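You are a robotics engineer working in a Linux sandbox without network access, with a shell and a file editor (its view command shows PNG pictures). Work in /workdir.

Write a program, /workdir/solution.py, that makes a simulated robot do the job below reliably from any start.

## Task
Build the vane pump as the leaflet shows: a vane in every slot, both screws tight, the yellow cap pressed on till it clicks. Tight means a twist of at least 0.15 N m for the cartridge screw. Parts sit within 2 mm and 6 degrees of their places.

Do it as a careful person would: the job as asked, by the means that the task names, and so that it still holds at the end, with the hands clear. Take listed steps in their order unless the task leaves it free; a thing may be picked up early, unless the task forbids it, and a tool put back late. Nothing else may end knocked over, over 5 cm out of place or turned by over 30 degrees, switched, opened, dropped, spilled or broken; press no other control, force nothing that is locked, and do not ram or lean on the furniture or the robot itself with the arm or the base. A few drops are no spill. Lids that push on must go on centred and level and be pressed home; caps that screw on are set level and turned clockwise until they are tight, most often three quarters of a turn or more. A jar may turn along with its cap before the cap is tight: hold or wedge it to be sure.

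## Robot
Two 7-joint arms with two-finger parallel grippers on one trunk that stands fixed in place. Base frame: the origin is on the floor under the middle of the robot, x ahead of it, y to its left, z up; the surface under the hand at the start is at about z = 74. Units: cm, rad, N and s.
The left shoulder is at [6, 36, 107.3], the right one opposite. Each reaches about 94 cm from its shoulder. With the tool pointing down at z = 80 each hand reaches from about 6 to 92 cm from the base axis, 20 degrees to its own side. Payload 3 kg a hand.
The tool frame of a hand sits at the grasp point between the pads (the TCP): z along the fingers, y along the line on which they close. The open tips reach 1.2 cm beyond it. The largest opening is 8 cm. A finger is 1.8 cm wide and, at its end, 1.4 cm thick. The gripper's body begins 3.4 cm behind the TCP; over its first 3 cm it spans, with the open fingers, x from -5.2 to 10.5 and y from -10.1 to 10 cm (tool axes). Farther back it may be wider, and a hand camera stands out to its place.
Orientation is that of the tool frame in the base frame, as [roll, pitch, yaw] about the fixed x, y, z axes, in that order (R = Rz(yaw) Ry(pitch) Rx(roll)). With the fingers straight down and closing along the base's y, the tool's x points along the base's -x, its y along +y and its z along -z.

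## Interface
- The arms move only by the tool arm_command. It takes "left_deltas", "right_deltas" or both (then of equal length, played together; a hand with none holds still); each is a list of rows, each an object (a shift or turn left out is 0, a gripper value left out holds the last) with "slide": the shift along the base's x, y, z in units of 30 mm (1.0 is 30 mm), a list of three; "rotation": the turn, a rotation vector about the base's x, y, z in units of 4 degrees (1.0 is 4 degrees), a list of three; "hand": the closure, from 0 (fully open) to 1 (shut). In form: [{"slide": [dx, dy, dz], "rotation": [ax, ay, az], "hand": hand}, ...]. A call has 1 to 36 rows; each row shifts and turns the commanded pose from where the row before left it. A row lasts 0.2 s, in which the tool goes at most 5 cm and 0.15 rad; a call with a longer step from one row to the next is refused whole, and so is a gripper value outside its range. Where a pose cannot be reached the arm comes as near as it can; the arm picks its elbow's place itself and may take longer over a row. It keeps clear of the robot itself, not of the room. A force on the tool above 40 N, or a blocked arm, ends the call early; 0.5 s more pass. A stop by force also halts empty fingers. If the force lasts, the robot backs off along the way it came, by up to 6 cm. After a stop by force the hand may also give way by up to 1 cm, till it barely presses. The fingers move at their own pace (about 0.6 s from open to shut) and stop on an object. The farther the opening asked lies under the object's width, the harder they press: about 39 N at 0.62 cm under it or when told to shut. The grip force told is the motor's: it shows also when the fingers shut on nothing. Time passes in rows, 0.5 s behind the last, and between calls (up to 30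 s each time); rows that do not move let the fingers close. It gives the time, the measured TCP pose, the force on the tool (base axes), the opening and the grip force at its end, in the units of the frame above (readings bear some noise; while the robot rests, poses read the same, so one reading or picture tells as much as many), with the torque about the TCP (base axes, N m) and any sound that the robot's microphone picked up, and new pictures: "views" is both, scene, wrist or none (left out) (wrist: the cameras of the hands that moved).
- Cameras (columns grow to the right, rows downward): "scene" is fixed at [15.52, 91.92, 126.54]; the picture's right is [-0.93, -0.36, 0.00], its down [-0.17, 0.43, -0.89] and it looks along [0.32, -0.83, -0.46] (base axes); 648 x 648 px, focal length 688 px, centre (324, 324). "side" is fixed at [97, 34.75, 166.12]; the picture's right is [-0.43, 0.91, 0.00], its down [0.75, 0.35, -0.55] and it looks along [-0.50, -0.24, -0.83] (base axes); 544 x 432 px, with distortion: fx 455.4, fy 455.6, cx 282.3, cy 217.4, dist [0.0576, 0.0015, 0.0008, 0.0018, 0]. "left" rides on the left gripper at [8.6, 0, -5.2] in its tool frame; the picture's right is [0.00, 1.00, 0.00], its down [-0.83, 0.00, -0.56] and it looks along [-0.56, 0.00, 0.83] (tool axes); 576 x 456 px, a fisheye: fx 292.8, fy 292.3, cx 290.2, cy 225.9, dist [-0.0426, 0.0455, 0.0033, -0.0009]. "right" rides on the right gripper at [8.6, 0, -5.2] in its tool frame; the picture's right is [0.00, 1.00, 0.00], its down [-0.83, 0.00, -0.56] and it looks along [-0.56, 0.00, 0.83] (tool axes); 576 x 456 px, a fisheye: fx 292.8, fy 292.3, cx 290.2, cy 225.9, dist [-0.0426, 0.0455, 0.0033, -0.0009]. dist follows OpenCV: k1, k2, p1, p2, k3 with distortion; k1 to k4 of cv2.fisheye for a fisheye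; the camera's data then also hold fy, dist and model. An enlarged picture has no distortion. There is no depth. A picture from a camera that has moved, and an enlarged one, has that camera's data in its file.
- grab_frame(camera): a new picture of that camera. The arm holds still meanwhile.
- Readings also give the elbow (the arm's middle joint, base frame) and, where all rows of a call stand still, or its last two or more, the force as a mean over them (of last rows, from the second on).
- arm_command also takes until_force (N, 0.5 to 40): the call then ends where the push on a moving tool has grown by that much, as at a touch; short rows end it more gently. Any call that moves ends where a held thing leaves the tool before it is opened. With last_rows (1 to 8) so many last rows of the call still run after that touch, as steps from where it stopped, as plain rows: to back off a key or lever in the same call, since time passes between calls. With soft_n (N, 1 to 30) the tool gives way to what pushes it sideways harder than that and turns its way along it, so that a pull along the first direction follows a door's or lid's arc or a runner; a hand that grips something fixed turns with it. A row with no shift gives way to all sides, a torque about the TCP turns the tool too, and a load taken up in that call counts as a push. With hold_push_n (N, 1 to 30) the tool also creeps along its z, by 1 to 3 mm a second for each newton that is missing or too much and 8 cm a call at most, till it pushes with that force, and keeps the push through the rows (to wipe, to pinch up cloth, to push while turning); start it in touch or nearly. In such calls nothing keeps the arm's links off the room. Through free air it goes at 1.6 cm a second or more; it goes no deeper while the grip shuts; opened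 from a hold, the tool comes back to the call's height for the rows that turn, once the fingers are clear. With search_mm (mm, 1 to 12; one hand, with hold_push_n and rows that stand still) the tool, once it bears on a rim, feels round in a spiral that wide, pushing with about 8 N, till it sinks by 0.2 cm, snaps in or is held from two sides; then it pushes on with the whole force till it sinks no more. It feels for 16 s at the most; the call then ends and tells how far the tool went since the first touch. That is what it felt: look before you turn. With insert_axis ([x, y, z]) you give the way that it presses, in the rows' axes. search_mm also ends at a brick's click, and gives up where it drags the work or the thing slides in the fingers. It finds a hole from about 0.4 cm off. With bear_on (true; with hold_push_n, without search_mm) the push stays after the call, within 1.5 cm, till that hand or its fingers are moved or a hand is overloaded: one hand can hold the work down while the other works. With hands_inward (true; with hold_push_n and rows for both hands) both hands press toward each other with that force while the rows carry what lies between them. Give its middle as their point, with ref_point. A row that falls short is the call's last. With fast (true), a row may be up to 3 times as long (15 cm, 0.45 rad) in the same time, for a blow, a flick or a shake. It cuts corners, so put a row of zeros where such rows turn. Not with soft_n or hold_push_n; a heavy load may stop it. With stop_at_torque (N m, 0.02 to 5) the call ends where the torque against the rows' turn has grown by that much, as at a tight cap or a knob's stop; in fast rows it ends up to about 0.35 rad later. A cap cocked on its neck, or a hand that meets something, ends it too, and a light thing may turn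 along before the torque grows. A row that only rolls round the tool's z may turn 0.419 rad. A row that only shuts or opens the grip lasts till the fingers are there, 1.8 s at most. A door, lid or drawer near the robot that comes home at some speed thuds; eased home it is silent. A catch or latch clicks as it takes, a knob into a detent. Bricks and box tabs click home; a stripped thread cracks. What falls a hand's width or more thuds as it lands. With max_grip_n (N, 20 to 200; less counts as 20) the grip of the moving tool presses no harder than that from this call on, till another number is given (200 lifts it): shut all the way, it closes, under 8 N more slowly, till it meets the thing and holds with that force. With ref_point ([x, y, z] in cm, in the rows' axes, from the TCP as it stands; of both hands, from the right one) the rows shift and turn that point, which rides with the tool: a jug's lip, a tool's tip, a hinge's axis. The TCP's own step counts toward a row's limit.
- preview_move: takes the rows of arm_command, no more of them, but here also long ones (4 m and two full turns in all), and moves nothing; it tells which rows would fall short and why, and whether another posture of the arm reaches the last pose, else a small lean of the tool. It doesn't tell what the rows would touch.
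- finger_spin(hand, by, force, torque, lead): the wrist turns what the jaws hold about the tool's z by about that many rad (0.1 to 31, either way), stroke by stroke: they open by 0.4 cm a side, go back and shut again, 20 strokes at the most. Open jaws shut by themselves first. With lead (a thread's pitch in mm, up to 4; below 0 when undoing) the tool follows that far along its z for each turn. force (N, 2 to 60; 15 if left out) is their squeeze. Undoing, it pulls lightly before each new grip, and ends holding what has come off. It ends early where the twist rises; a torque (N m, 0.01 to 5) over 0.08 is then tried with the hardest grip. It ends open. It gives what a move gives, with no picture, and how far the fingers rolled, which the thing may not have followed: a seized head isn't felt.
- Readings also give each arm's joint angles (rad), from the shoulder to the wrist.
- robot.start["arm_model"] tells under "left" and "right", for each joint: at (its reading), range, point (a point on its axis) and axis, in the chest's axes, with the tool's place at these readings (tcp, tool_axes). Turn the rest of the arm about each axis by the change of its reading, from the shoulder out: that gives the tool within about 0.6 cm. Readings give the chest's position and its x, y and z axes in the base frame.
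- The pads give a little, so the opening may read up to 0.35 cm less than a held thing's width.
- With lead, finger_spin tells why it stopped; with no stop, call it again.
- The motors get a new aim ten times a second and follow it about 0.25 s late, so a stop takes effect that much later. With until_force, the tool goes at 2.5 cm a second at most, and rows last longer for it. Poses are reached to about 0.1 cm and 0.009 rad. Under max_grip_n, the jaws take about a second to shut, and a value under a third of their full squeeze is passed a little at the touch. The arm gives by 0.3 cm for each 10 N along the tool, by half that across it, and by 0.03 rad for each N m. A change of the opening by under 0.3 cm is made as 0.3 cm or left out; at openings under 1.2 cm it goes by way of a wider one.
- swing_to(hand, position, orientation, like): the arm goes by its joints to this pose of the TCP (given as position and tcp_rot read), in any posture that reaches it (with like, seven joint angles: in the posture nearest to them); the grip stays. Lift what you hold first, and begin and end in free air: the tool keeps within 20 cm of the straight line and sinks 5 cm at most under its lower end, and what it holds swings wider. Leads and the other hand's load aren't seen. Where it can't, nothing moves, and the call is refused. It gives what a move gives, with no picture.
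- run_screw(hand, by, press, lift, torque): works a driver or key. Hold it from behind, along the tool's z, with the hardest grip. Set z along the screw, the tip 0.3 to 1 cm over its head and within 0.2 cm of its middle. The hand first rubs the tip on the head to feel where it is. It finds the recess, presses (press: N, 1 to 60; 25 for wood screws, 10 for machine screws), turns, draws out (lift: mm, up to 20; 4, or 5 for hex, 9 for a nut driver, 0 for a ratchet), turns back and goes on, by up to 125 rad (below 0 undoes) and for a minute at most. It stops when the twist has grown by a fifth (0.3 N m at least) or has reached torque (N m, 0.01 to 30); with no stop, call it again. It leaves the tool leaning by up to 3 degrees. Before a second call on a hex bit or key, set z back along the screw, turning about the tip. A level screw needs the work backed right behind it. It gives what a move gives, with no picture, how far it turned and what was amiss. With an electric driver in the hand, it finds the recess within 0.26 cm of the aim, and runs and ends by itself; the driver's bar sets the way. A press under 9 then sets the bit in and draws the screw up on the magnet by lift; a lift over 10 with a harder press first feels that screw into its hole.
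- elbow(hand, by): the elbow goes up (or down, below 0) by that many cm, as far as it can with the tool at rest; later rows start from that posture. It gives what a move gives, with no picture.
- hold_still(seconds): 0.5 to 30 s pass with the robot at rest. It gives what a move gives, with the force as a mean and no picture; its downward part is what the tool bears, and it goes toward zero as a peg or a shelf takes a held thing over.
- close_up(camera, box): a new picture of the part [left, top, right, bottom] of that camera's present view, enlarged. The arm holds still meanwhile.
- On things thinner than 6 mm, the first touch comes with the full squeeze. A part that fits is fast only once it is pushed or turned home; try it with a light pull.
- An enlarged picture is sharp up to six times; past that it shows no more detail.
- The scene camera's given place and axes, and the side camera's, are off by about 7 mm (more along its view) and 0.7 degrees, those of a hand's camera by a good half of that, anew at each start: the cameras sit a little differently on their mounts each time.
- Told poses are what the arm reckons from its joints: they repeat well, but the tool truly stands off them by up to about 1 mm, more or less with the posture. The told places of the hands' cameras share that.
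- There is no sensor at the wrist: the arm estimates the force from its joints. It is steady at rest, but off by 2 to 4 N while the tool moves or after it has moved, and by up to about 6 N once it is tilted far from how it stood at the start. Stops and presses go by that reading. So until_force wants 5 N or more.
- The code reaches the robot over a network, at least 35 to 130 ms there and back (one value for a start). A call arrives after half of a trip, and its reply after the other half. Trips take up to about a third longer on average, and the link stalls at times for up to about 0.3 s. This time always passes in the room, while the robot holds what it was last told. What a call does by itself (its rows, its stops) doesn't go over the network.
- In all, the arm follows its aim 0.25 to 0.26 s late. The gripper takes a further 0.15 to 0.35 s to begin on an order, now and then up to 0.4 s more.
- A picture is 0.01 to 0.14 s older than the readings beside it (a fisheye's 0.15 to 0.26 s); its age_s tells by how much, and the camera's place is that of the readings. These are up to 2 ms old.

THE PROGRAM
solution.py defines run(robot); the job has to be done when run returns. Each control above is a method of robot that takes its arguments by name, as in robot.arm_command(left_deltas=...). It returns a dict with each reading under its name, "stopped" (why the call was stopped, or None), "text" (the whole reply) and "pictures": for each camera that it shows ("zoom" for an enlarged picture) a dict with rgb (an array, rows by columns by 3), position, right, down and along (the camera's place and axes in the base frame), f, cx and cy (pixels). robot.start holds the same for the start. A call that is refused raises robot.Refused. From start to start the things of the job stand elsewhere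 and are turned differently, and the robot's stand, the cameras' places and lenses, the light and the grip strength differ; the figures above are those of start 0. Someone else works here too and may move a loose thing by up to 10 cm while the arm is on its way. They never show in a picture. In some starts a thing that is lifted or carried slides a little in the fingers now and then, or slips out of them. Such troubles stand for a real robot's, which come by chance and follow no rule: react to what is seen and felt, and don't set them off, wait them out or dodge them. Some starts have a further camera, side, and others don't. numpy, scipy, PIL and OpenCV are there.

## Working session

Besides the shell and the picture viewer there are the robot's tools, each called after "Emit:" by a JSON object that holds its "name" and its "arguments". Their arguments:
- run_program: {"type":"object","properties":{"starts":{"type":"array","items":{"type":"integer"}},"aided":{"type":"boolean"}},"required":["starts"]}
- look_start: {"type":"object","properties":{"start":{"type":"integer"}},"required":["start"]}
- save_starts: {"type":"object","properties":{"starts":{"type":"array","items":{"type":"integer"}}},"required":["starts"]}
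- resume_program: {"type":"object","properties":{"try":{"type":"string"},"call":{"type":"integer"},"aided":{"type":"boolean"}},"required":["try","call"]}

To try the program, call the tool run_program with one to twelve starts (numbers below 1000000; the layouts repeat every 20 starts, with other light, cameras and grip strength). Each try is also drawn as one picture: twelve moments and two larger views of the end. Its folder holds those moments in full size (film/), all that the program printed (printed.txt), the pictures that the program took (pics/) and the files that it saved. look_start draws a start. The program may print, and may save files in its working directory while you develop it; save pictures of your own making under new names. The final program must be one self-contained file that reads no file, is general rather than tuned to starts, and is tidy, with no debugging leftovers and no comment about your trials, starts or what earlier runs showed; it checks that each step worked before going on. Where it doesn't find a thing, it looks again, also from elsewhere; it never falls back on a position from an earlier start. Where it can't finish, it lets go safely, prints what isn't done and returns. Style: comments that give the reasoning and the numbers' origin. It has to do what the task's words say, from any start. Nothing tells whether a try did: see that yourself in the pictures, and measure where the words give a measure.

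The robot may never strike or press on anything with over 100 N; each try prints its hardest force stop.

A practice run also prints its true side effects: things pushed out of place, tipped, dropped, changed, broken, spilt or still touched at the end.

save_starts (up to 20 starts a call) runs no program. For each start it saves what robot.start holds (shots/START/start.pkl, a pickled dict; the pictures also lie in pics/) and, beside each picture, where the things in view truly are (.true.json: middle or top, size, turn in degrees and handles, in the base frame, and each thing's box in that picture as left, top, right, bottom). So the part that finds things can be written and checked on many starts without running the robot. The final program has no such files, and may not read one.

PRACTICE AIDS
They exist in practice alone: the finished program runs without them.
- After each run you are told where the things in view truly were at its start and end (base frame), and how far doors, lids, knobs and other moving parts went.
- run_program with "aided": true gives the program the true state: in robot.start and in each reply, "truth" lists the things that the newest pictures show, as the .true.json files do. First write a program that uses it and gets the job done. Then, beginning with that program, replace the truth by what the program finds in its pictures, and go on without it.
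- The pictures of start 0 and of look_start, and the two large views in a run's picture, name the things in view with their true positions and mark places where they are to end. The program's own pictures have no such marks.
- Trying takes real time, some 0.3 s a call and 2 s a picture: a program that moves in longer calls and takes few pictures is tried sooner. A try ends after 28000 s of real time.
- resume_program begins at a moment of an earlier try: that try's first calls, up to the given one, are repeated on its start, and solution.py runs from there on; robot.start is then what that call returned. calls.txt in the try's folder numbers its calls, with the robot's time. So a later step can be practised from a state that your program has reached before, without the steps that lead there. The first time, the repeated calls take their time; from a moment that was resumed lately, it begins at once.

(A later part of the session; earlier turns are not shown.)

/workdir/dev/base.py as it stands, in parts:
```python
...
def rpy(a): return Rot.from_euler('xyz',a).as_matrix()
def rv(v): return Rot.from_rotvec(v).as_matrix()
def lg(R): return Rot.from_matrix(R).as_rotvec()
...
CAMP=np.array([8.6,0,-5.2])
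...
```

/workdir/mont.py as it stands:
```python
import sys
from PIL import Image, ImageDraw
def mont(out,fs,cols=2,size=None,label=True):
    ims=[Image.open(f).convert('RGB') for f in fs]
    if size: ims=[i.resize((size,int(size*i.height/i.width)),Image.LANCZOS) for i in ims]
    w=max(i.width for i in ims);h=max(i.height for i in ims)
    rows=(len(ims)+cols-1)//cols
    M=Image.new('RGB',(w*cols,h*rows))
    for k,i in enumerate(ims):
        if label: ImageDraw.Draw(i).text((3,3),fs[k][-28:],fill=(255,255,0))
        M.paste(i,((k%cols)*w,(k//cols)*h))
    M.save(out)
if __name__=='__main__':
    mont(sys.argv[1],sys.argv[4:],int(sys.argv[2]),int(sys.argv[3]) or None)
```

```bash
cd /workdir; ls runs/003_start0 runs/003_start0/pics | tr '\n' ' '; head -40 runs/003_start0/printed.txt; P=runs/003_start0/pics; python3 mont.py m1.png 3 0 $(ls $P/*zoom.png | head -6); python3 mont.py m2.png 3 0 $(ls $P/*zoom.png | tail -10 | head -9);  python3 mont.py m3.png 2 0 $(ls $P/*zoom.png | tail -1) $(ls $P/*right.png | tail -1)
```

```text
runs/003_start0: calls.txt film film.png log.pkl pics printed.txt solution.py  runs/003_start0/pics: 000_left.json 000_left.png 000_right.json 000_right.png 000_scene.json 000_scene.png 000_side.json 000_side.png 003_zoom.json 003_zoom.png 006_zoom.json 006_zoom.png 008_zoom.json 008_zoom.png 011_zoom.json 011_zoom.png 013_zoom.json 013_zoom.png 015_zoom.json 015_zoom.png 018_zoom.json 018_zoom.png 020_zoom.json 020_zoom.png 022_zoom.json 022_zoom.png 025_zoom.json 025_zoom.png 028_zoom.json 028_zoom.png 031_zoom.json 031_zoom.png 033_zoom.json 033_zoom.png 037_zoom.json 037_zoom.png 040_zoom.json 040_zoom.png 042_zoom.json 042_zoom.png 044_right.json 044_right.png 047_right.json 047_right.png 048_zoom.json 048_zoom.png move left [ 40  50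 105] err [ 0.02  0.03 -0.01] [-0.003 -0.002 -0.   ] F [2.4, -1.4, -0.9] o 8.0 t 1.4
move right [46.14 15.4  86.86] err [-0.015  0.02  -0.01 ] [-0.0004 -0.      0.0016] F [0.3, -2.8, 2.0] o 8.0 t 3.5
move right [46.43 14.71 86.86] err [-0.014 -0.035  0.06 ] [ 0.0004 -0.0054 -0.0004] F [0.5, -3.6, 1.9] o 8.0 t 5.6
move right [47.13 14.44 86.86] err [0.002 0.005 0.02 ] [-0.0022  0.0055 -0.0024] F [0.1, -2.7, -0.2] o 8.0 t 7.8
move right [46.43 16.09 86.86] err [ 0.016 -0.025 -0.02 ] [-0.0011  0.004  -0.0026] F [0.7, -1.0, 0.6] o 8.0 t 12.4
time_s: 12.4
left_position: [40.02, 50.04, 104.99]
left_tcp_rot: [3.141, 0.0, -3.141]
left_ft_force: [2.9, 1.7, -0.7]
left_ft_torque: [-0.23, 0.61, -0.05]
left_opening: 8.0
left_gripper_force: 0.1
left_joint angles: [-0.22, -0.545, -0.164, 2.655, -0.099, 1.026, -0.309]
left_elbow: [-3.52, 35.29, 138.59]
right_position: [46.45, 16.06, 86.84]
right_tcp_rot: [-3.138, -0.002, 2.339]
right_ft_force: [0.7, -1.0, 0.6]
right_ft_torque: [0.19, 0.0, -0.13]
right_opening: 8.0
right_gripper_force: 0.0
right_joint angles: [0.916, 0.585, -0.009, 1.777, 0.01, 0.782, 1.705]
right_elbow: [20.9, -16.69, 129.11]
right joints allow a turn about the tool's z of: [0.873, -5.934]
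chest position: [-0.01, -0.01, 107.3]
chest axes: [[1.0, 0.0, 0.0], [0.0, 1.0, 0.0], [0.0, 0.0, 1.0]]
move right [50.51 15.4  86.23] err [-0.039 -0.03  -0.054] [ 0.0014 -0.002   0.0028] F [-1.0, -3.1, -2.0] o 8.0 t 14.8
move right [49.48 17.85 86.23] err [-0.035  0.004  0.026] [-0.0004  0.0011 -0.0027] F [-1.3, -3.6, -0.2] o 8.0 t 16.9
move right [41.22 15.4  88.05] err [-0.045  0.06   0.006] [ 0.0034 -0.     -0.0005] F [0.7, -2.9, -0.8] o 8.0 t 19.6
move right [63.21  2.6  84.23] err [ 0.037 -0.08  -0.049] [ 0.0032 -0.001   0.0069] F [-2.5, -2.4, 0.2] o 8.0 t 22.0
move right [58.38  2.6  84.69] err [ 0.048  0.02  -0.017] [-0.0036  0.003  -0.0086] F [-1.5, -5.1, -1.1] o 8.0 t 23.8
move right [59.08  1.32 84.69] err [-0.05  -0.003  0.023] [ 0.0015 -0.0014  0.0016] F [-1.2, -3.5, 0.3] o 8.0 t 26.4
move right [59.03  1.32 94.71] err [0.05 0.02 0.  ] [ 0.0016 -0.003  -0.0036] F [0.0, -2.4, 0.4] o 8.0 t 28.7
move right [ 67.51 -28.    85.23] err [-0.113 -0.06  -0.099] [ 0.0058 -0.002   0.0034] F [-1.1, -2.8, 0.5] o 8.0 t 31.3
move right [ 62.68 -28.    85.69] err [0.048 0.    0.073] [-0.0036 -0.      0.0036] F [1.2, -2.2, 0.4] o 8.0 t 33.0
move right [ 63.38 -29.28  85.69] err [ 0.01  -0.003 -0.047] [-0.0022  0.0021 -0.0014] F [0.1, -4.4, -0.1] o 8.0 t 35.6
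move right [ 63.39 -29.28  95.64] err [-0.06  0.04 -0.04] [-0.0006  0.     -0.0056] F [1.0, -3.7, 1.2] o 8.0 t 38.0
move right [38.51  7.3  85.23] err [-0.003 -0.04   0.091] [-0.0005  0.001   0.0049] F [0.4, -0.5, 1.6] o 8.0 t 41.2
move right [33.68  7.3  85.69] err [-0.002 -0.02   0.043] [ 0.0066 -0.002  -0.0036] F [1.4, -1.9, 0.5] o 8.0 t 43.0
move right [34.38  6.02 85.69] err [ 0.04  -0.093 -0.097] [ 0.0008 -0.0024  0.0036] F [-0.5, -0.7, -0.2] o 8.0 t 45.6
move right [34.42  5.93 95.59] err [0.01 0.   0.04] [-0.0016  0.004  -0.0036] F [-1.8, -2.8, -1.2] o 8.0 t 48.0
```

View /workdir/m1.png

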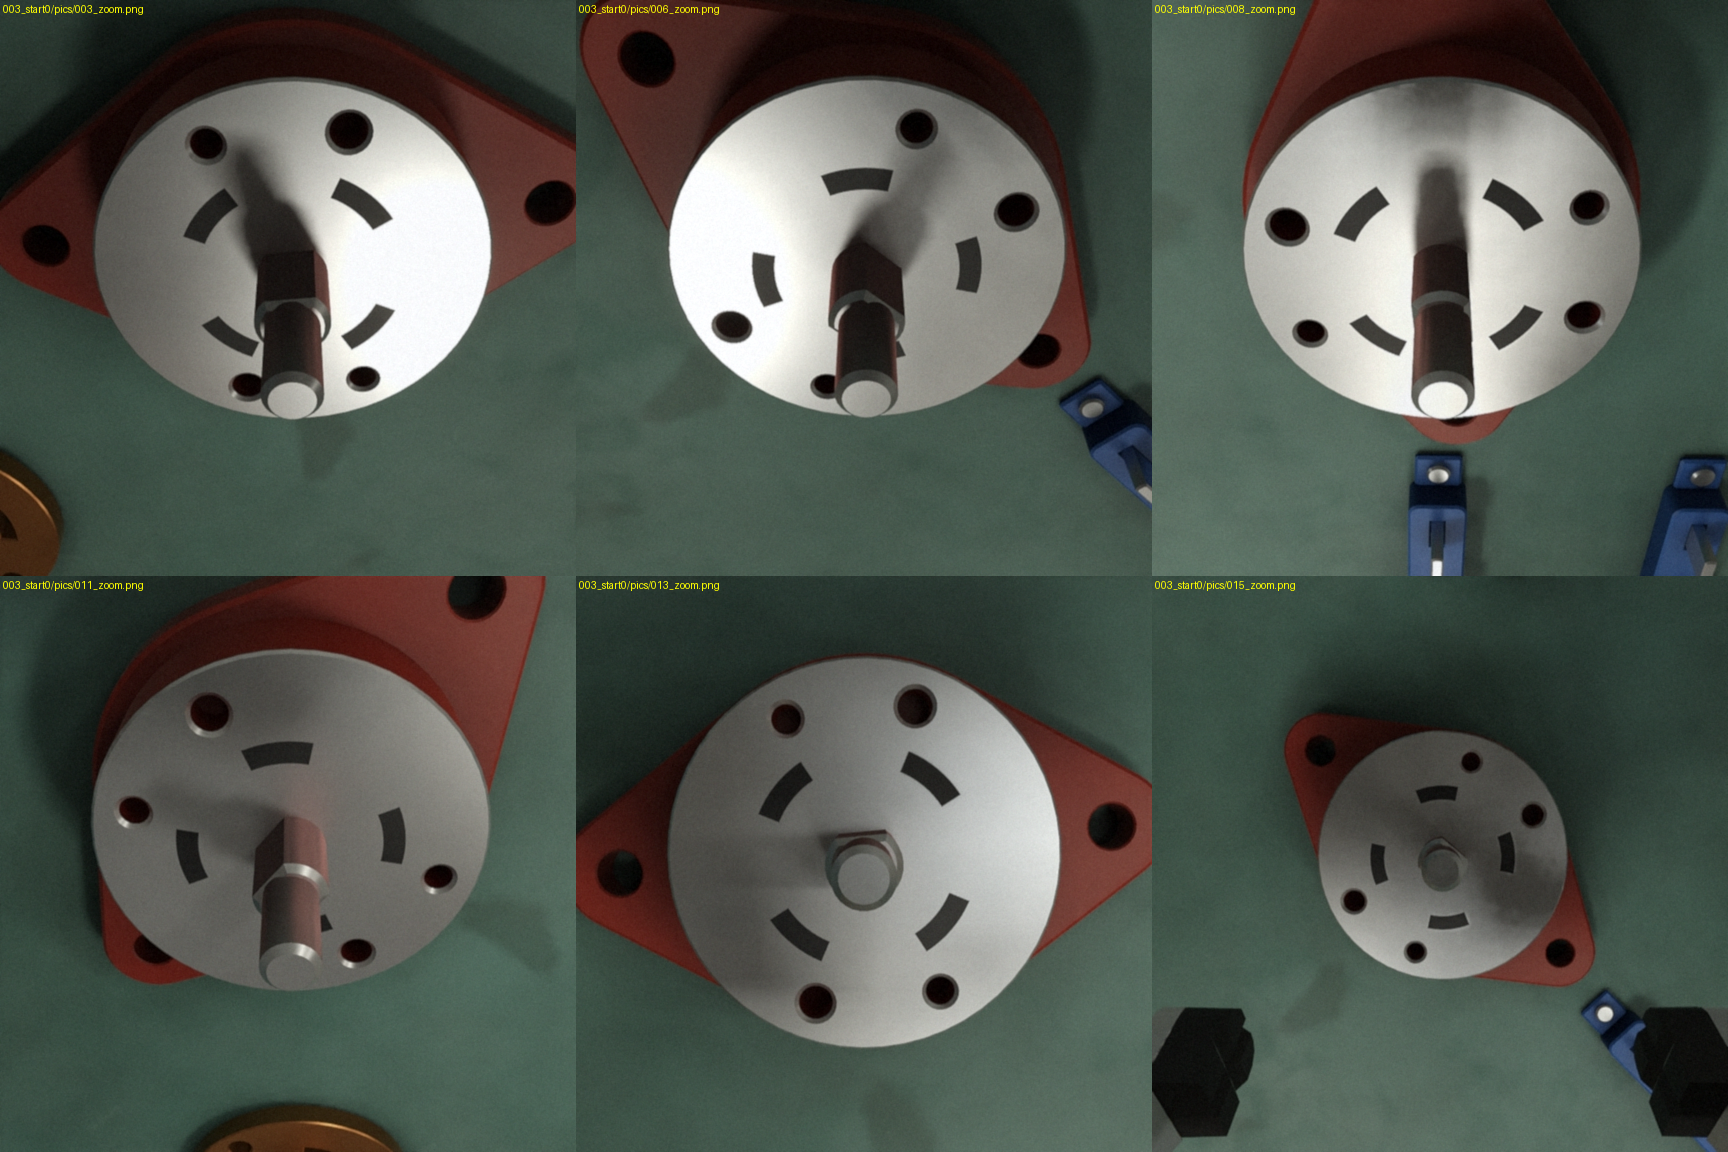

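View /workdir/m2.png

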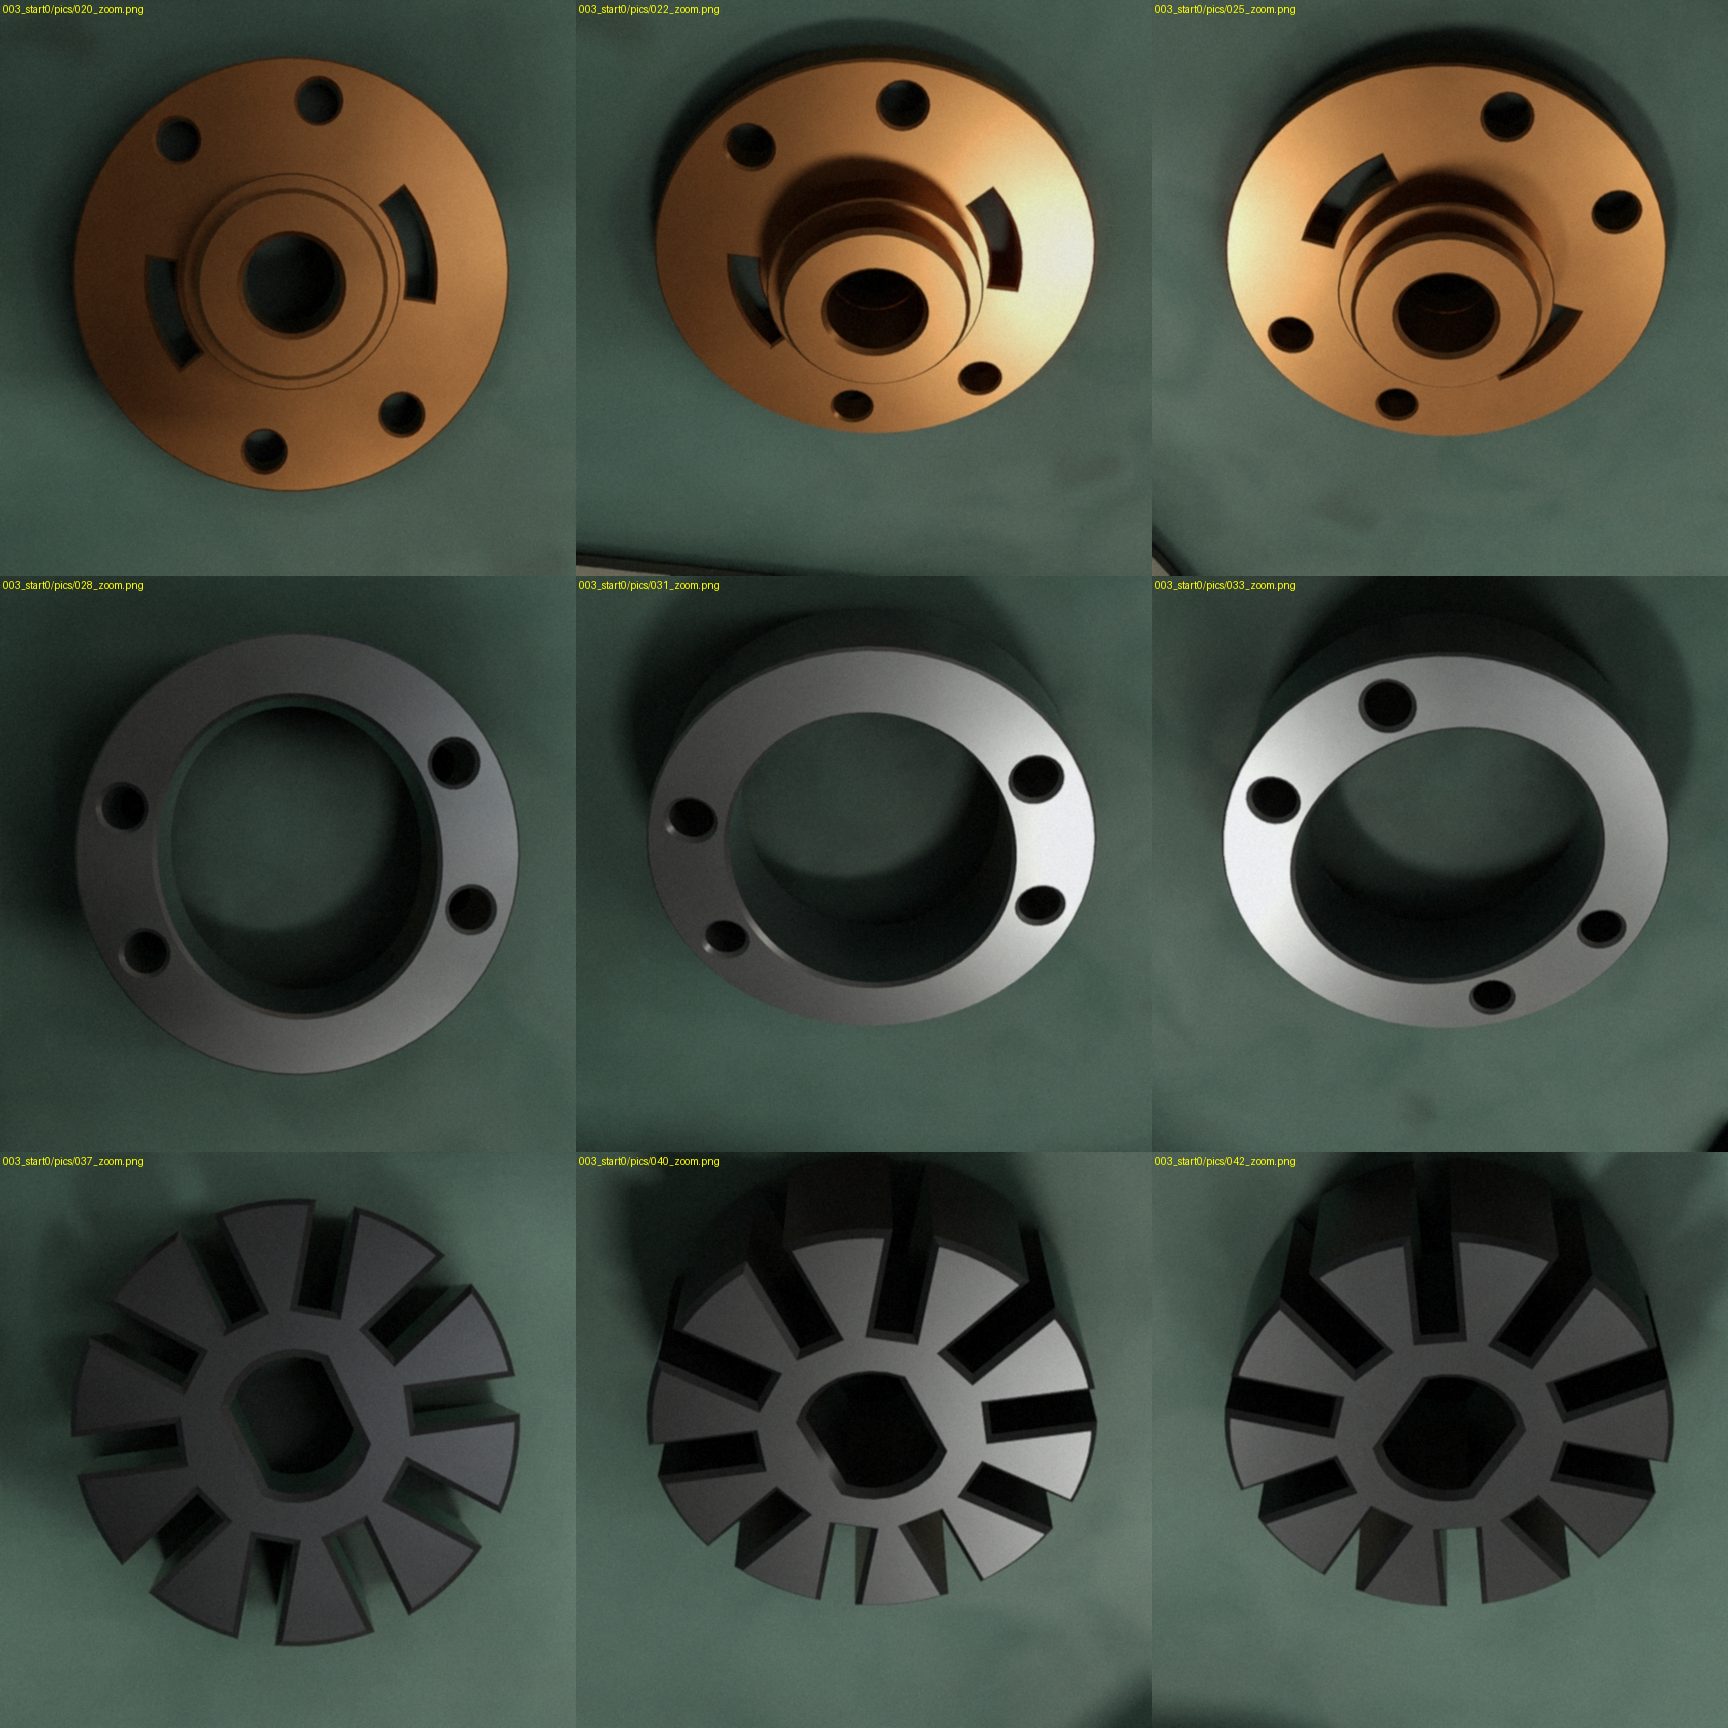

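View /workdir/m3.png

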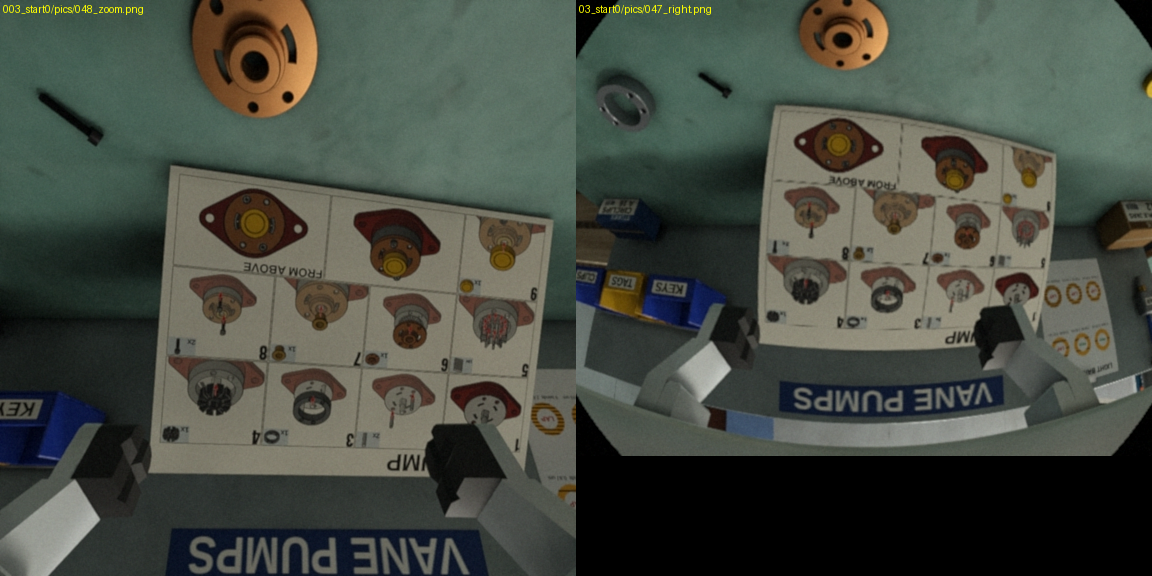

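```bash
cd /workdir; cat > dev/a1.py <<'E'
import sys; sys.path.insert(0,'dev')
from base import *
L=pickle.load(open('runs/003_start0/log.pkl','rb'))
np.set_printoptions(precision=4,suppress=True,linewidth=150)
N=np.array([[0,1,0],[-.8268,0,-.5624],[-.5624,0,.8268]]).T
for e in L:
    p,R=e['pose']; c=e['pic']
    C=np.array([c['right'],c['down'],c['along']]).T
    print(e['tag'],R.T@(c['position']-p), lg(R.T@C@N.T), c['f'],c['cx'],c['cy'],c['age_s'])
for s in range(6):
    st=pickle.load(open(f'shots/{s}/start.pkl','rb'))
    for h in('left','right'):
        p,R=np.array(st[h+'_position']),rpy(st[h+'_tcp_rot']); c=st['pictures'][h]
        C=np.array([c['right'],c['down'],c['along']]).T
        print(s,h,R.T@(c['position']-p), lg(R.T@C@N.T), c['f'],c['cx'],c['cy'],c['dist'])
E
python3 dev/a1.py
```

```text
body [ 8.4901 -0.0386 -5.27  ] [0.0002 0.0003 0.0011] 740.9 291.5 290.4 0.233
body [ 8.5514 -0.1093 -5.2439] [-0.      0.0005  0.0028] 741.4 288.5 290.6 0.243
body [ 8.6981 -0.138  -5.2435] [ 0.     -0.0004  0.0018] 740.9 291.5 290.4 0.229
body [ 8.4704  0.076  -5.2734] [-0.0006 -0.0001  0.0005] 737.2 286.8 288.9 0.235
body [ 8.5517 -0.0437 -5.3443] [-0.0014 -0.0002  0.0013] 737.2 290.0 288.9 0.234
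body [ 8.6003 -0.1338 -5.278 ] [-0.0001  0.0005  0.0009] 470.2 290.6 287.6 0.234
body [ 8.4478 -0.0566 -5.2094] [0.0012 0.0005 0.0006] 586.8 293.6 290.3 0.256
plate [ 8.5372  0.0017 -5.2782] [ 0.0011 -0.0004  0.0017] 874.7 286.8 292.5 0.252
plate [ 8.4757 -0.0716 -5.2744] [0.0009 0.0014 0.0005] 874.1 290.1 289.2 0.252
plate [ 8.5861 -0.1484 -5.2671] [-0.0006 -0.0001  0.0015] 879.4 291.9 290.9 0.228
ring [ 8.5187 -0.082  -5.4084] [ 0.0005 -0.0021  0.0001] 869.3 288.6 284.1 0.239
ring [ 8.4701 -0.0184 -5.24  ] [-0.0001  0.0008  0.0018] 880.0 288.6 294.3 0.24
ring [ 8.5639 -0.1142 -5.2544] [0.0014 0.001  0.002 ] 874.1 290.1 289.2 0.238
rotor [ 8.5097 -0.1106 -5.316 ] [-0.0013 -0.0011  0.0011] 1448.6 286.2 289.7 0.225
rotor [ 8.4792 -0.0659 -5.2475] [0.0005 0.001  0.    ] 1447.0 296.5 295.2 0.236
rotor [ 8.5863 -0.1375 -5.277 ] [0.0015 0.     0.0013] 1434.1 283.7 287.5 0.231
 [ 8.5209 -0.0589 -5.2459] [ 0.0003 -0.0005 -0.0008] 292.8 290.2 225.9 0.251
 [ 8.499  -0.0331 -5.1787] [-0.0006 -0.0012  0.0009] 292.8 290.2 225.9 0.25
leaf [ 8.5038 -0.0331 -5.1699] [-0.0007 -0.0013  0.0009] 338.5 287.1 320.3 0.257
0 left [ 8.66    0.0621 -5.19  ] [-0.0006  0.      0.0012] 292.8 290.2 225.9 [-0.0426  0.0455  0.0033 -0.0009]
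0 right [ 8.48   -0.0186 -5.27  ] [-0.0001 -0.0004  0.0011] 292.8 290.2 225.9 [-0.0426  0.0455  0.0033 -0.0009]
1 left [ 8.68   -0.0059 -5.19  ] [-0.     -0.0009 -0.0006] 292.8 290.2 225.9 [-0.0426  0.0455  0.0033 -0.0009]
1 right [ 8.53    0.0734 -5.26  ] [-0.0001 -0.0006 -0.0006] 292.8 290.2 225.9 [-0.0426  0.0455  0.0033 -0.0009]
2 left [ 8.62   -0.0216 -5.18  ] [-0.0008 -0.0011 -0.0001] 292.8 290.2 225.9 [-0.0426  0.0455  0.0033 -0.0009]
2 right [ 8.7895  0.0517 -5.2776] [-0.0003  0.0005 -0.0015] 292.8 290.2 225.9 [-0.0426  0.0455  0.0033 -0.0009]
3 left [ 8.5996  0.018  -5.1972] [-0.0001 -0.0002 -0.0005] 292.8 290.2 225.9 [-0.0426  0.0455  0.0033 -0.0009]
3 right [ 8.6299 -0.2266 -5.2599] [-0.0007 -0.0015 -0.0014] 292.8 290.2 225.9 [-0.0426  0.0455  0.0033 -0.0009]
4 left [ 8.6     0.0134 -5.19  ] [-0.0003 -0.0014 -0.0006] 292.8 290.2 225.9 [-0.0426  0.0455  0.0033 -0.0009]
4 right [ 8.7202 -0.103  -5.2601] [ 0.0008 -0.0009  0.0015] 292.8 290.2 225.9 [-0.0426  0.0455  0.0033 -0.0009]
5 left [ 8.63    0.0218 -5.19  ] [-0.0004 -0.0005 -0.0005] 292.8 290.2 225.9 [-0.0426  0.0455  0.0033 -0.0009]
5 right [ 8.6504 -0.2193 -5.2299] [-0.0009 -0.0013 -0.0006] 292.8 290.2 225.9 [-0.0426  0.0455  0.0033 -0.0009]
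```

```bash
cd /workdir; cat > dev/fit.py <<'E'
import sys; sys.path.insert(0,'/workdir/dev')
from base import *
from scipy.ndimage import map_coordinates
from scipy.optimize import least_squares
np.set_printoptions(precision=4,suppress=True,linewidth=150)
N=np.array([[0,1,0],[-.8268,0,-.5624],[-.5624,0,.8268]]).T
N=Rot.from_matrix(N).as_matrix()
class V:
    def __init__(s,e,src='cam'):
        c=e['pic']; s.rgb=c['rgb']; s.f,s.cx,s.cy=c['f'],c['cx'],c['cy']; s.tag=e['tag']; s.e=e
        s.g=cv2.GaussianBlur(np.sqrt(s.rgb.astype(np.float32)+4),(0,0),1.0)
        if src=='cam':
            C=Rot.from_matrix(np.array([c['right'],c['down'],c['along']]).T).as_matrix(); s.R=C@N.T; s.p=c['position']-s.R@CAMP
        else: s.p,s.R=e['pose']
    def cam(s,m): return s.p+s.R@(CAMP+m[:3]), s.R@rv(m[3:])@N
    def proj(s,X,m):
        o,C=s.cam(m); q=(X-o)@C
        return q[...,:2]/q[...,2:]*s.f+[s.cx-.5,s.cy-.5]
    def back(s,uv,z,m):
        o,C=s.cam(m); uv=np.array(uv,float)
        d=np.concatenate([(uv-[s.cx-.5,s.cy-.5])/s.f,np.ones(uv.shape[:-1]+(1,))],-1)@C.T
        return o+d*((z-o[2])/d[...,2:])
    def rect(s,c,z,half,m,yaw=0,n=600):
        a=np.linspace(-half,half,n); x,y=np.meshgrid(a,-a)
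        X=np.stack([c[0]+x*np.cos(yaw)-y*np.sin(yaw),c[1]+x*np.sin(yaw)+y*np.cos(yaw),z+0*x],-1)
        uv=s.proj(X,m).astype(np.float32)
        return cv2.remap(s.rgb,uv[...,0],uv[...,1],cv2.INTER_CUBIC)
def circ(c,r,z,n=24,a0=0,a1=2*np.pi):
    a=a0+(np.arange(n)+.5)/n*(a1-a0)
    return np.stack([c[0]+r*np.cos(a),c[1]+r*np.sin(a),z+0*a,-np.sin(a),np.cos(a),0*a],1)
def seg(a,b,n=6):
    a=np.array(a,float);b=np.array(b,float);t=(np.arange(n)[:,None]+.7)/(n+.4)
    return np.hstack([a+t*(b-a),np.tile((b-a)/np.linalg.norm(b-a),(n,1))])
def place(M,x,y,yaw,z=0):
    R=rv([0,0,yaw]); return np.hstack([M[:,:3]@R.T+[x,y,z],M[:,3:]@R.T])
def search(v,M,m,w):
    uv=v.proj(M[:,:3],m); t=v.proj(M[:,:3]+.01*M[:,3:],m)-uv; t/=np.linalg.norm(t,axis=1)[:,None]; n=t[:,::-1]*[1,-1]
    k=np.arange(-w-1,w+1.1,.5); P=uv[:,None]+k[None,:,None]*n[:,None]
    pr=sum(cv2.remap(v.g,(P[...,0]+j*t[:,:1]).astype(np.float32),(P[...,1]+j*t[:,1:]).astype(np.float32),cv2.INTER_LINEAR,borderMode=cv2.BORDER_REPLICATE) for j in(-1.5,0,1.5))/3
    g=np.linalg.norm(pr[:,2:]-pr[:,:-2],axis=2); k=k[1:-1]
    pk=(g[:,1:-1]>=g[:,:-2])&(g[:,1:-1]>g[:,2:])
    sc=np.where(pk,np.minimum(g[:,1:-1],.6)*np.exp(-.5*(k[1:-1]/(w*.6))**2),0); i=sc.argmax(1)+1; r=np.arange(len(i))
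    a,b,c=g[r,i-1],g[r,i],g[r,i+1]; d=k[i]+.25*(a-c)/np.minimum(a-2*b+c,-1e-9)
    ok=(sc.max(1)>0)&(b>.15)&(uv.min(1)>3)&(uv.max(1)<572)
    return uv+np.where(ok,d,0)[:,None]*n,n,ok*np.minimum(b/.6,1)
def fit(views,model,x0,ws=(12,8,5,3,2,2),prior=None,verbose=True):
    "model(x,i)->(M,m)"
    x=np.array(x0,float)
    for w in ws:
        T=[search(v,*model(x,i),w) for i,v in enumerate(views)]
        def res(x):
            o=[]
            for i,v in enumerate(views):
                M,m=model(x,i); e,n,wt=T[i]; o.append(((v.proj(M[:,:3],m)-e)*n).sum(1)*wt)
            if prior is not None: o.append((x-x0)/prior)
            return np.concatenate(o)
        s=least_squares(res,x,loss='cauchy',f_scale=max(w/4,.5),max_nfev=8,x_scale='jac'); x=s.x
    r=s.fun[s.fun!=0]
    if verbose: print('median',np.median(abs(r)),'n',len(r),'of',len(s.fun),'inl',np.mean(abs(r)<.7))
    return x
def draw(v,M,m,sc=1,gam=1):
    im=cv2.resize((255*(v.rgb/255.)**gam).astype(np.uint8),None,fx=sc,fy=sc,interpolation=cv2.INTER_CUBIC)
    for u in (v.proj(M[:,:3],m)+.5)*sc-.5: cv2.circle(im,(int(u[0]*16),int(u[1]*16)),12,(0,255,0),-1,cv2.LINE_AA,4)
    return im
def show(ims,cols,f='/workdir/m1.png'):
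    h=max(i.shape[0] for i in ims);w=max(i.shape[1] for i in ims)
    M=np.zeros((h*((len(ims)+cols-1)//cols),w*cols,3),np.uint8)
    for k,i in enumerate(ims): M[k//cols*h:k//cols*h+i.shape[0],k%cols*w:k%cols*w+i.shape[1]]=i
    cv2.imwrite(f,M[...,::-1])
def pol(r,a): return np.array([r*np.cos(np.radians(a)),r*np.sin(np.radians(a))])
E
cat > dev/a2.py <<'E'
from fit import *
L=pickle.load(open('runs/003_start0/log.pkl','rb'))
for src in('cam','tcp'):
  Vs=[V(e,src) for e in L[:7]]
  # manual hole centres: big,small,big,small,shaft top
  pts={0:[(349,131),(206,143),(247,385),(363,378),(292,400)],1:[(440,211),(340,128),(156,326),None,(290,398)],2:[(433,315),(437,206),(134,226),(158,332),(291,400)],3:[(209,136),(134,234),(357,375),(438,301),(290,397)],4:[(339,130),(211,143),(240,426),(364,415),(288,296)],5:[(381,238),(319,186),(202,325),(264,376),(290,293)]}
  def res(x):
    m=x[:6]; cx,cy,yaw,z,zt,r1,r2,a1,a2=x[6:]
    X=np.array([[*pol(r1,a1),z],[*pol(r2,a2),z],[*-pol(r1,a1),z],[*-pol(r2,a2),z],[0,0,zt]])@rv([0,0,np.radians(96)]).T+[cx,cy,0]
    o=[]
    for i,P in pts.items():
        uv=Vs[i].proj(X,m)
        for a,b in zip(uv,P):
            if b: o+=list(a-b)
    return np.array(o+list(m/[.4,.4,.4,.01,.01,.01]))
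  s=least_squares(res,[0,0,0,0,0,0,47.1,15.4,0,77.6,81.8,3.6,3.6,65,115]); print(src,s.x,np.sqrt(np.mean(s.fun**2)))
  m=s.x[:6]
  if src=='cam': show([Vs[4].rect(s.x[6:8],s.x[9],5,m,np.radians(96),800)],1)
E
python3 dev/a2.py
```

```text
cam [   -0.329      0.1006    -0.3881     0.0014     0.0154     0.011     47.2603    15.3569 -2710.1544    77.6349    82.124      3.7255     3.7188
    65.0114   112.8818] 1.225058170965926
tcp [   -0.2194     0.1311    -0.5046     0.001      0.0161     0.0132    47.1015    15.4194 -1264.7306    77.5443    82.0814     3.7592     3.7517
    64.9592   112.8566] 1.3672564250599175
```

```bash
cd /workdir; cat > dev/a3.py <<'E'
from fit import *
L=pickle.load(open('runs/003_start0/log.pkl','rb'))
Vs=[V(e,'cam') for e in L[:7]]
m=np.array([-0.329,0.1006,-0.3881,0.0014,0.0154,0.011])
ims=[Vs[4].rect((47.26,15.357),77.635,5,m,np.radians(96),600),V(L[7]).rect((60.05,2.55),74.7,5,m,np.radians(-74),600),V(L[10]).rect((64.35,-28.05),76.25,5,m,np.radians(-172),600),V(L[13]).rect((35.35,7.25),76.25,3,m,np.radians(-154),600)]
ims=[(255*(i/255.)**.6).astype(np.uint8) for i in ims]
for i in ims:
    for k in range(0,600,60): i[k,::4]=(0,255,0); i[::4,k]=(0,255,0)
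show(ims,2)
E
python3 dev/a3.py
```

```text
(no output)
```

View /workdir/m1.png

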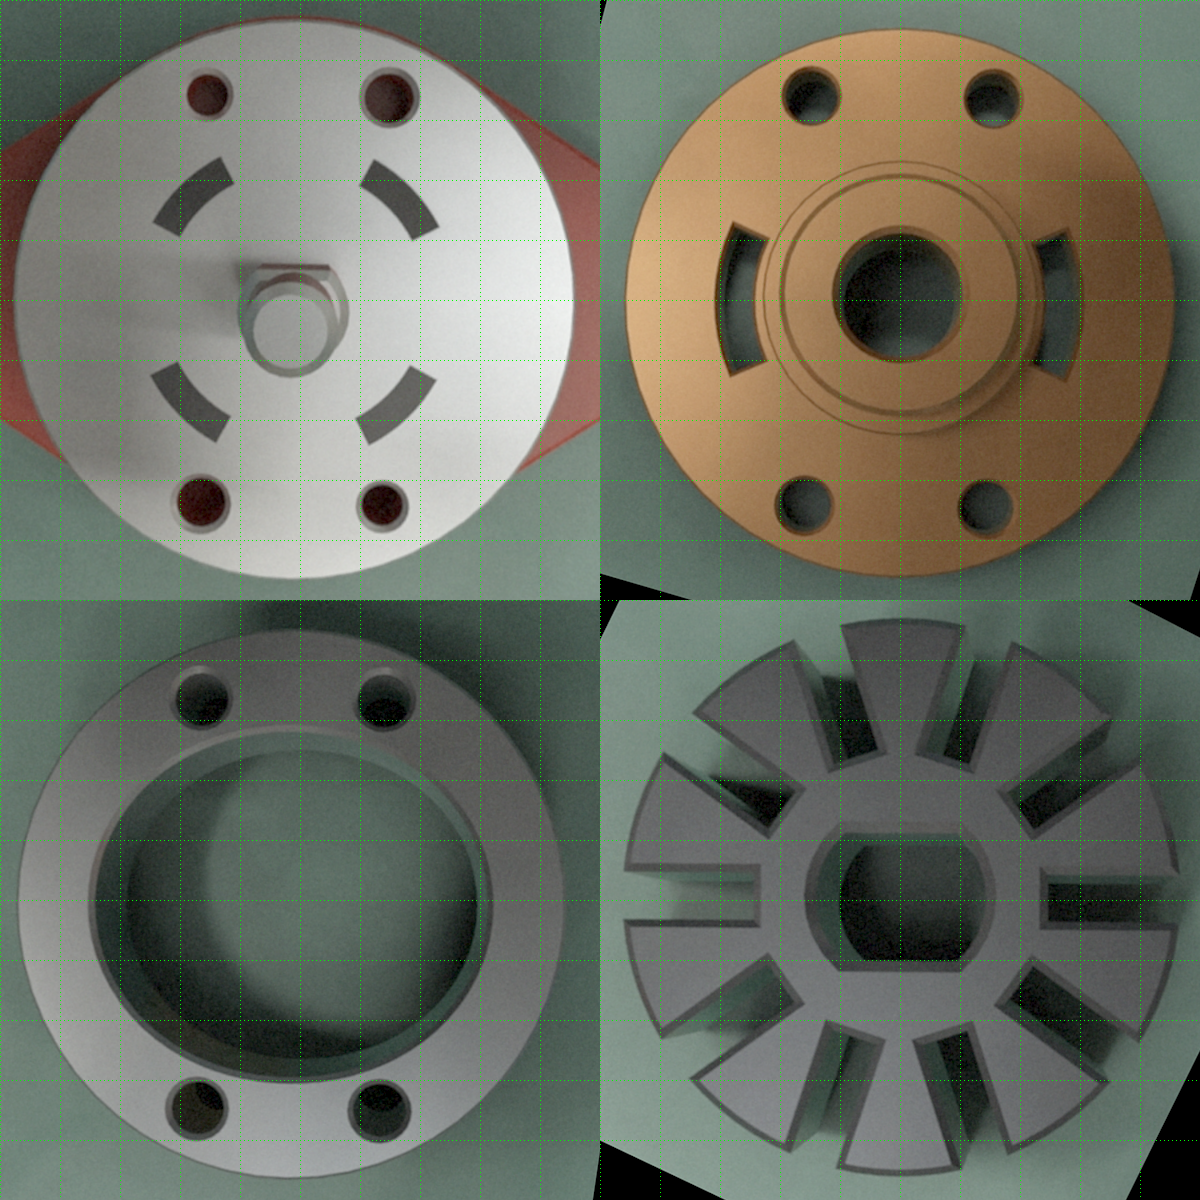

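```bash
cd /workdir; cat > dev/a4.py <<'E'
from fit import *
L=pickle.load(open('runs/003_start0/log.pkl','rb'))
P=dict(mx=0,my=0.1,mz=0.15,rx=0.0014,ry=0.0154,rz=0.011,
 bx=47.1,by=15.4,ba=np.radians(95),bz=77.6,bR=4.5,hr=3.6,ha=66,b1=.48,b2=.42,st=81.8,sr=.5,pi=2.02,po=2.55,pa=15,
 px=59.9,py=2.6,pyaw=np.radians(-75),pz=74.7,pR=4.37,ph=.48,hubr=1.75,hubi=1.03,pt=76.2,
 cx=64.2,cy=-28,ca=np.radians(-173),cz=76.2,cR=4.33,ch=.51,cA=3.27,cB=2.9,
 ox=35.2,oy=7.3,oa=np.radians(-154.5),oz=76.2,oR=2.65,sw=.3,si=1.35,dr=.92,df=.72)
K=list(P)
def holes(p,rs,z): return [circ(pol(p['hr'],a),r,z,12) for a,r in zip((p['ha'],180-p['ha'],180+p['ha'],-p['ha']),rs*2)]
def mod(x,i):
    p=dict(zip(K,x)); m=x[:6]; t=L[i]['tag']
    if t=='body':
        z=p['bz']; M=[circ((0,0),p['bR'],z,60),circ((0,0),p['sr'],p['st'],16)]+holes(p,(p['b1'],p['b2']),z)
        for a in(45,135,225,315):
            a0,a1=a-p['pa'],a+p['pa']
            M+=[circ((0,0),r,z,6,np.radians(a0),np.radians(a1)) for r in(p['pi'],p['po'])]+[seg([*pol(p['pi'],b),z],[*pol(p['po'],b),z],3) for b in(a0,a1)]
        return place(np.vstack(M),p['bx'],p['by'],p['ba']),m
    if t=='plate':
        z=p['pz']; M=[circ((0,0),p['pR'],z,60),circ((0,0),p['hubr'],p['pt'],30),circ((0,0),p['hubi'],p['pt'],24)]+holes(p,(p['ph'],p['ph']),z)
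        return place(np.vstack(M),p['px'],p['py'],p['pyaw']),m
    if t=='ring':
        z=p['cz']; E=circ((0,0),1,z,50)*[p['cA'],p['cB'],1,p['cA'],p['cB'],1]
        M=[circ((0,0),p['cR'],z,60),E]+holes(p,(p['ch'],p['ch']),z)
        return place(np.vstack(M),p['cx'],p['cy'],p['ca']),m
    if t=='rotor':
        z=p['oz']; w=p['sw']; M=[]
        one=np.vstack([seg([p['si'],w,z],[2.6,w,z],5),seg([p['si'],-w,z],[2.6,-w,z],5),seg([p['si'],-w,z],[p['si'],w,z],3),circ((0,0),p['oR'],z,4,.15,.48)])
        M=[place(one,0,0,k*np.pi/5) for k in range(10)]+[circ((0,0),p['dr'],z,8,a-.8,a+.8) for a in(0,np.pi)]+[seg([-.5,s*p['df'],z],[.5,s*p['df'],z],6) for s in(1,-1)]
        return place(np.vstack(M),p['ox'],p['oy'],p['oa']),m
for src in('tcp','cam'):
    Vs=[V(e,src) for e in L[:16]]
    x0=np.array([P[k] for k in K]); pr=np.array([.5 if k not in('cz','oz','pt','st') else .002 for k in K]); pr[K.index('ha')]=2; pr[K.index('pa')]=2
    x=fit(Vs,mod,x0,ws=(14,14,10,8,5,4,3,2),prior=pr)
    print(src,{k:round(float(v),3) for k,v in zip(K,x)})
show([draw(Vs[i],*mod(x,i),gam=.6) for i in(0,4,8,11,14,15)],3)
pickle.dump(dict(zip(K,x)),open('dev/geo1.pkl','wb'))
E
time python3 dev/a4.py
```

```text
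median 0.512386403874524 n 1329 of 2972 inl 0.6147479307750188
tcp {'mx': 0.623, 'my': -0.056, 'mz': 1.366, 'rx': 0.005, 'ry': -0.068, 'rz': -0.013, 'bx': 47.09, 'by': 15.388, 'ba': 1.681, 'bz': 77.624, 'bR': 4.271, 'hr': 3.561, 'ha': 65.915, 'b1': 0.1, 'b2': 0.197, 'st': 81.8, 'sr': 0.325, 'pi': 2.363, 'po': 2.364, 'pa': 8.98, 'px': 59.981, 'py': 2.745, 'pyaw': -1.271, 'pz': 74.583, 'pR': 4.317, 'ph': 0.425, 'hubr': 1.558, 'hubi': 1.2, 'pt': 76.2, 'cx': 64.166, 'cy': -27.921, 'ca': -2.96, 'cz': 76.2, 'cR': 4.228, 'ch': 0.387, 'cA': 3.071, 'cB': 2.776, 'ox': 35.374, 'oy': 7.304, 'oa': -2.671, 'oz': 76.228, 'oR': 2.517, 'sw': 0.259, 'si': 1.299, 'dr': 0.854, 'df': 0.638}
median 0.3271359080828057 n 2231 of 2972 inl 0.7368892873151053
cam {'mx': -0.604, 'my': -0.009, 'mz': 0.506, 'rx': 0.0, 'ry': 0.002, 'rz': 0.002, 'bx': 47.268, 'by': 15.362, 'ba': 1.665, 'bz': 77.659, 'bR': 4.395, 'hr': 3.549, 'ha': 65.985, 'b1': 0.467, 'b2': 0.305, 'st': 81.8, 'sr': 0.437, 'pi': 2.082, 'po': 2.082, 'pa': 16.829, 'px': 60.024, 'py': 2.621, 'pyaw': -1.299, 'pz': 74.797, 'pR': 4.324, 'ph': 0.471, 'hubr': 1.698, 'hubi': 0.997, 'pt': 76.2, 'cx': 64.364, 'cy': -27.967, 'ca': -3.006, 'cz': 76.243, 'cR': 4.299, 'ch': 0.499, 'cA': 3.203, 'cB': 2.832, 'ox': 35.392, 'oy': 7.321, 'oa': -2.687, 'oz': 76.771, 'oR': 2.458, 'sw': 0.171, 'si': 1.279, 'dr': 0.842, 'df': 0.641}
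real	0m30.529s
user	0m41.071s
sys	0m0.180s
```

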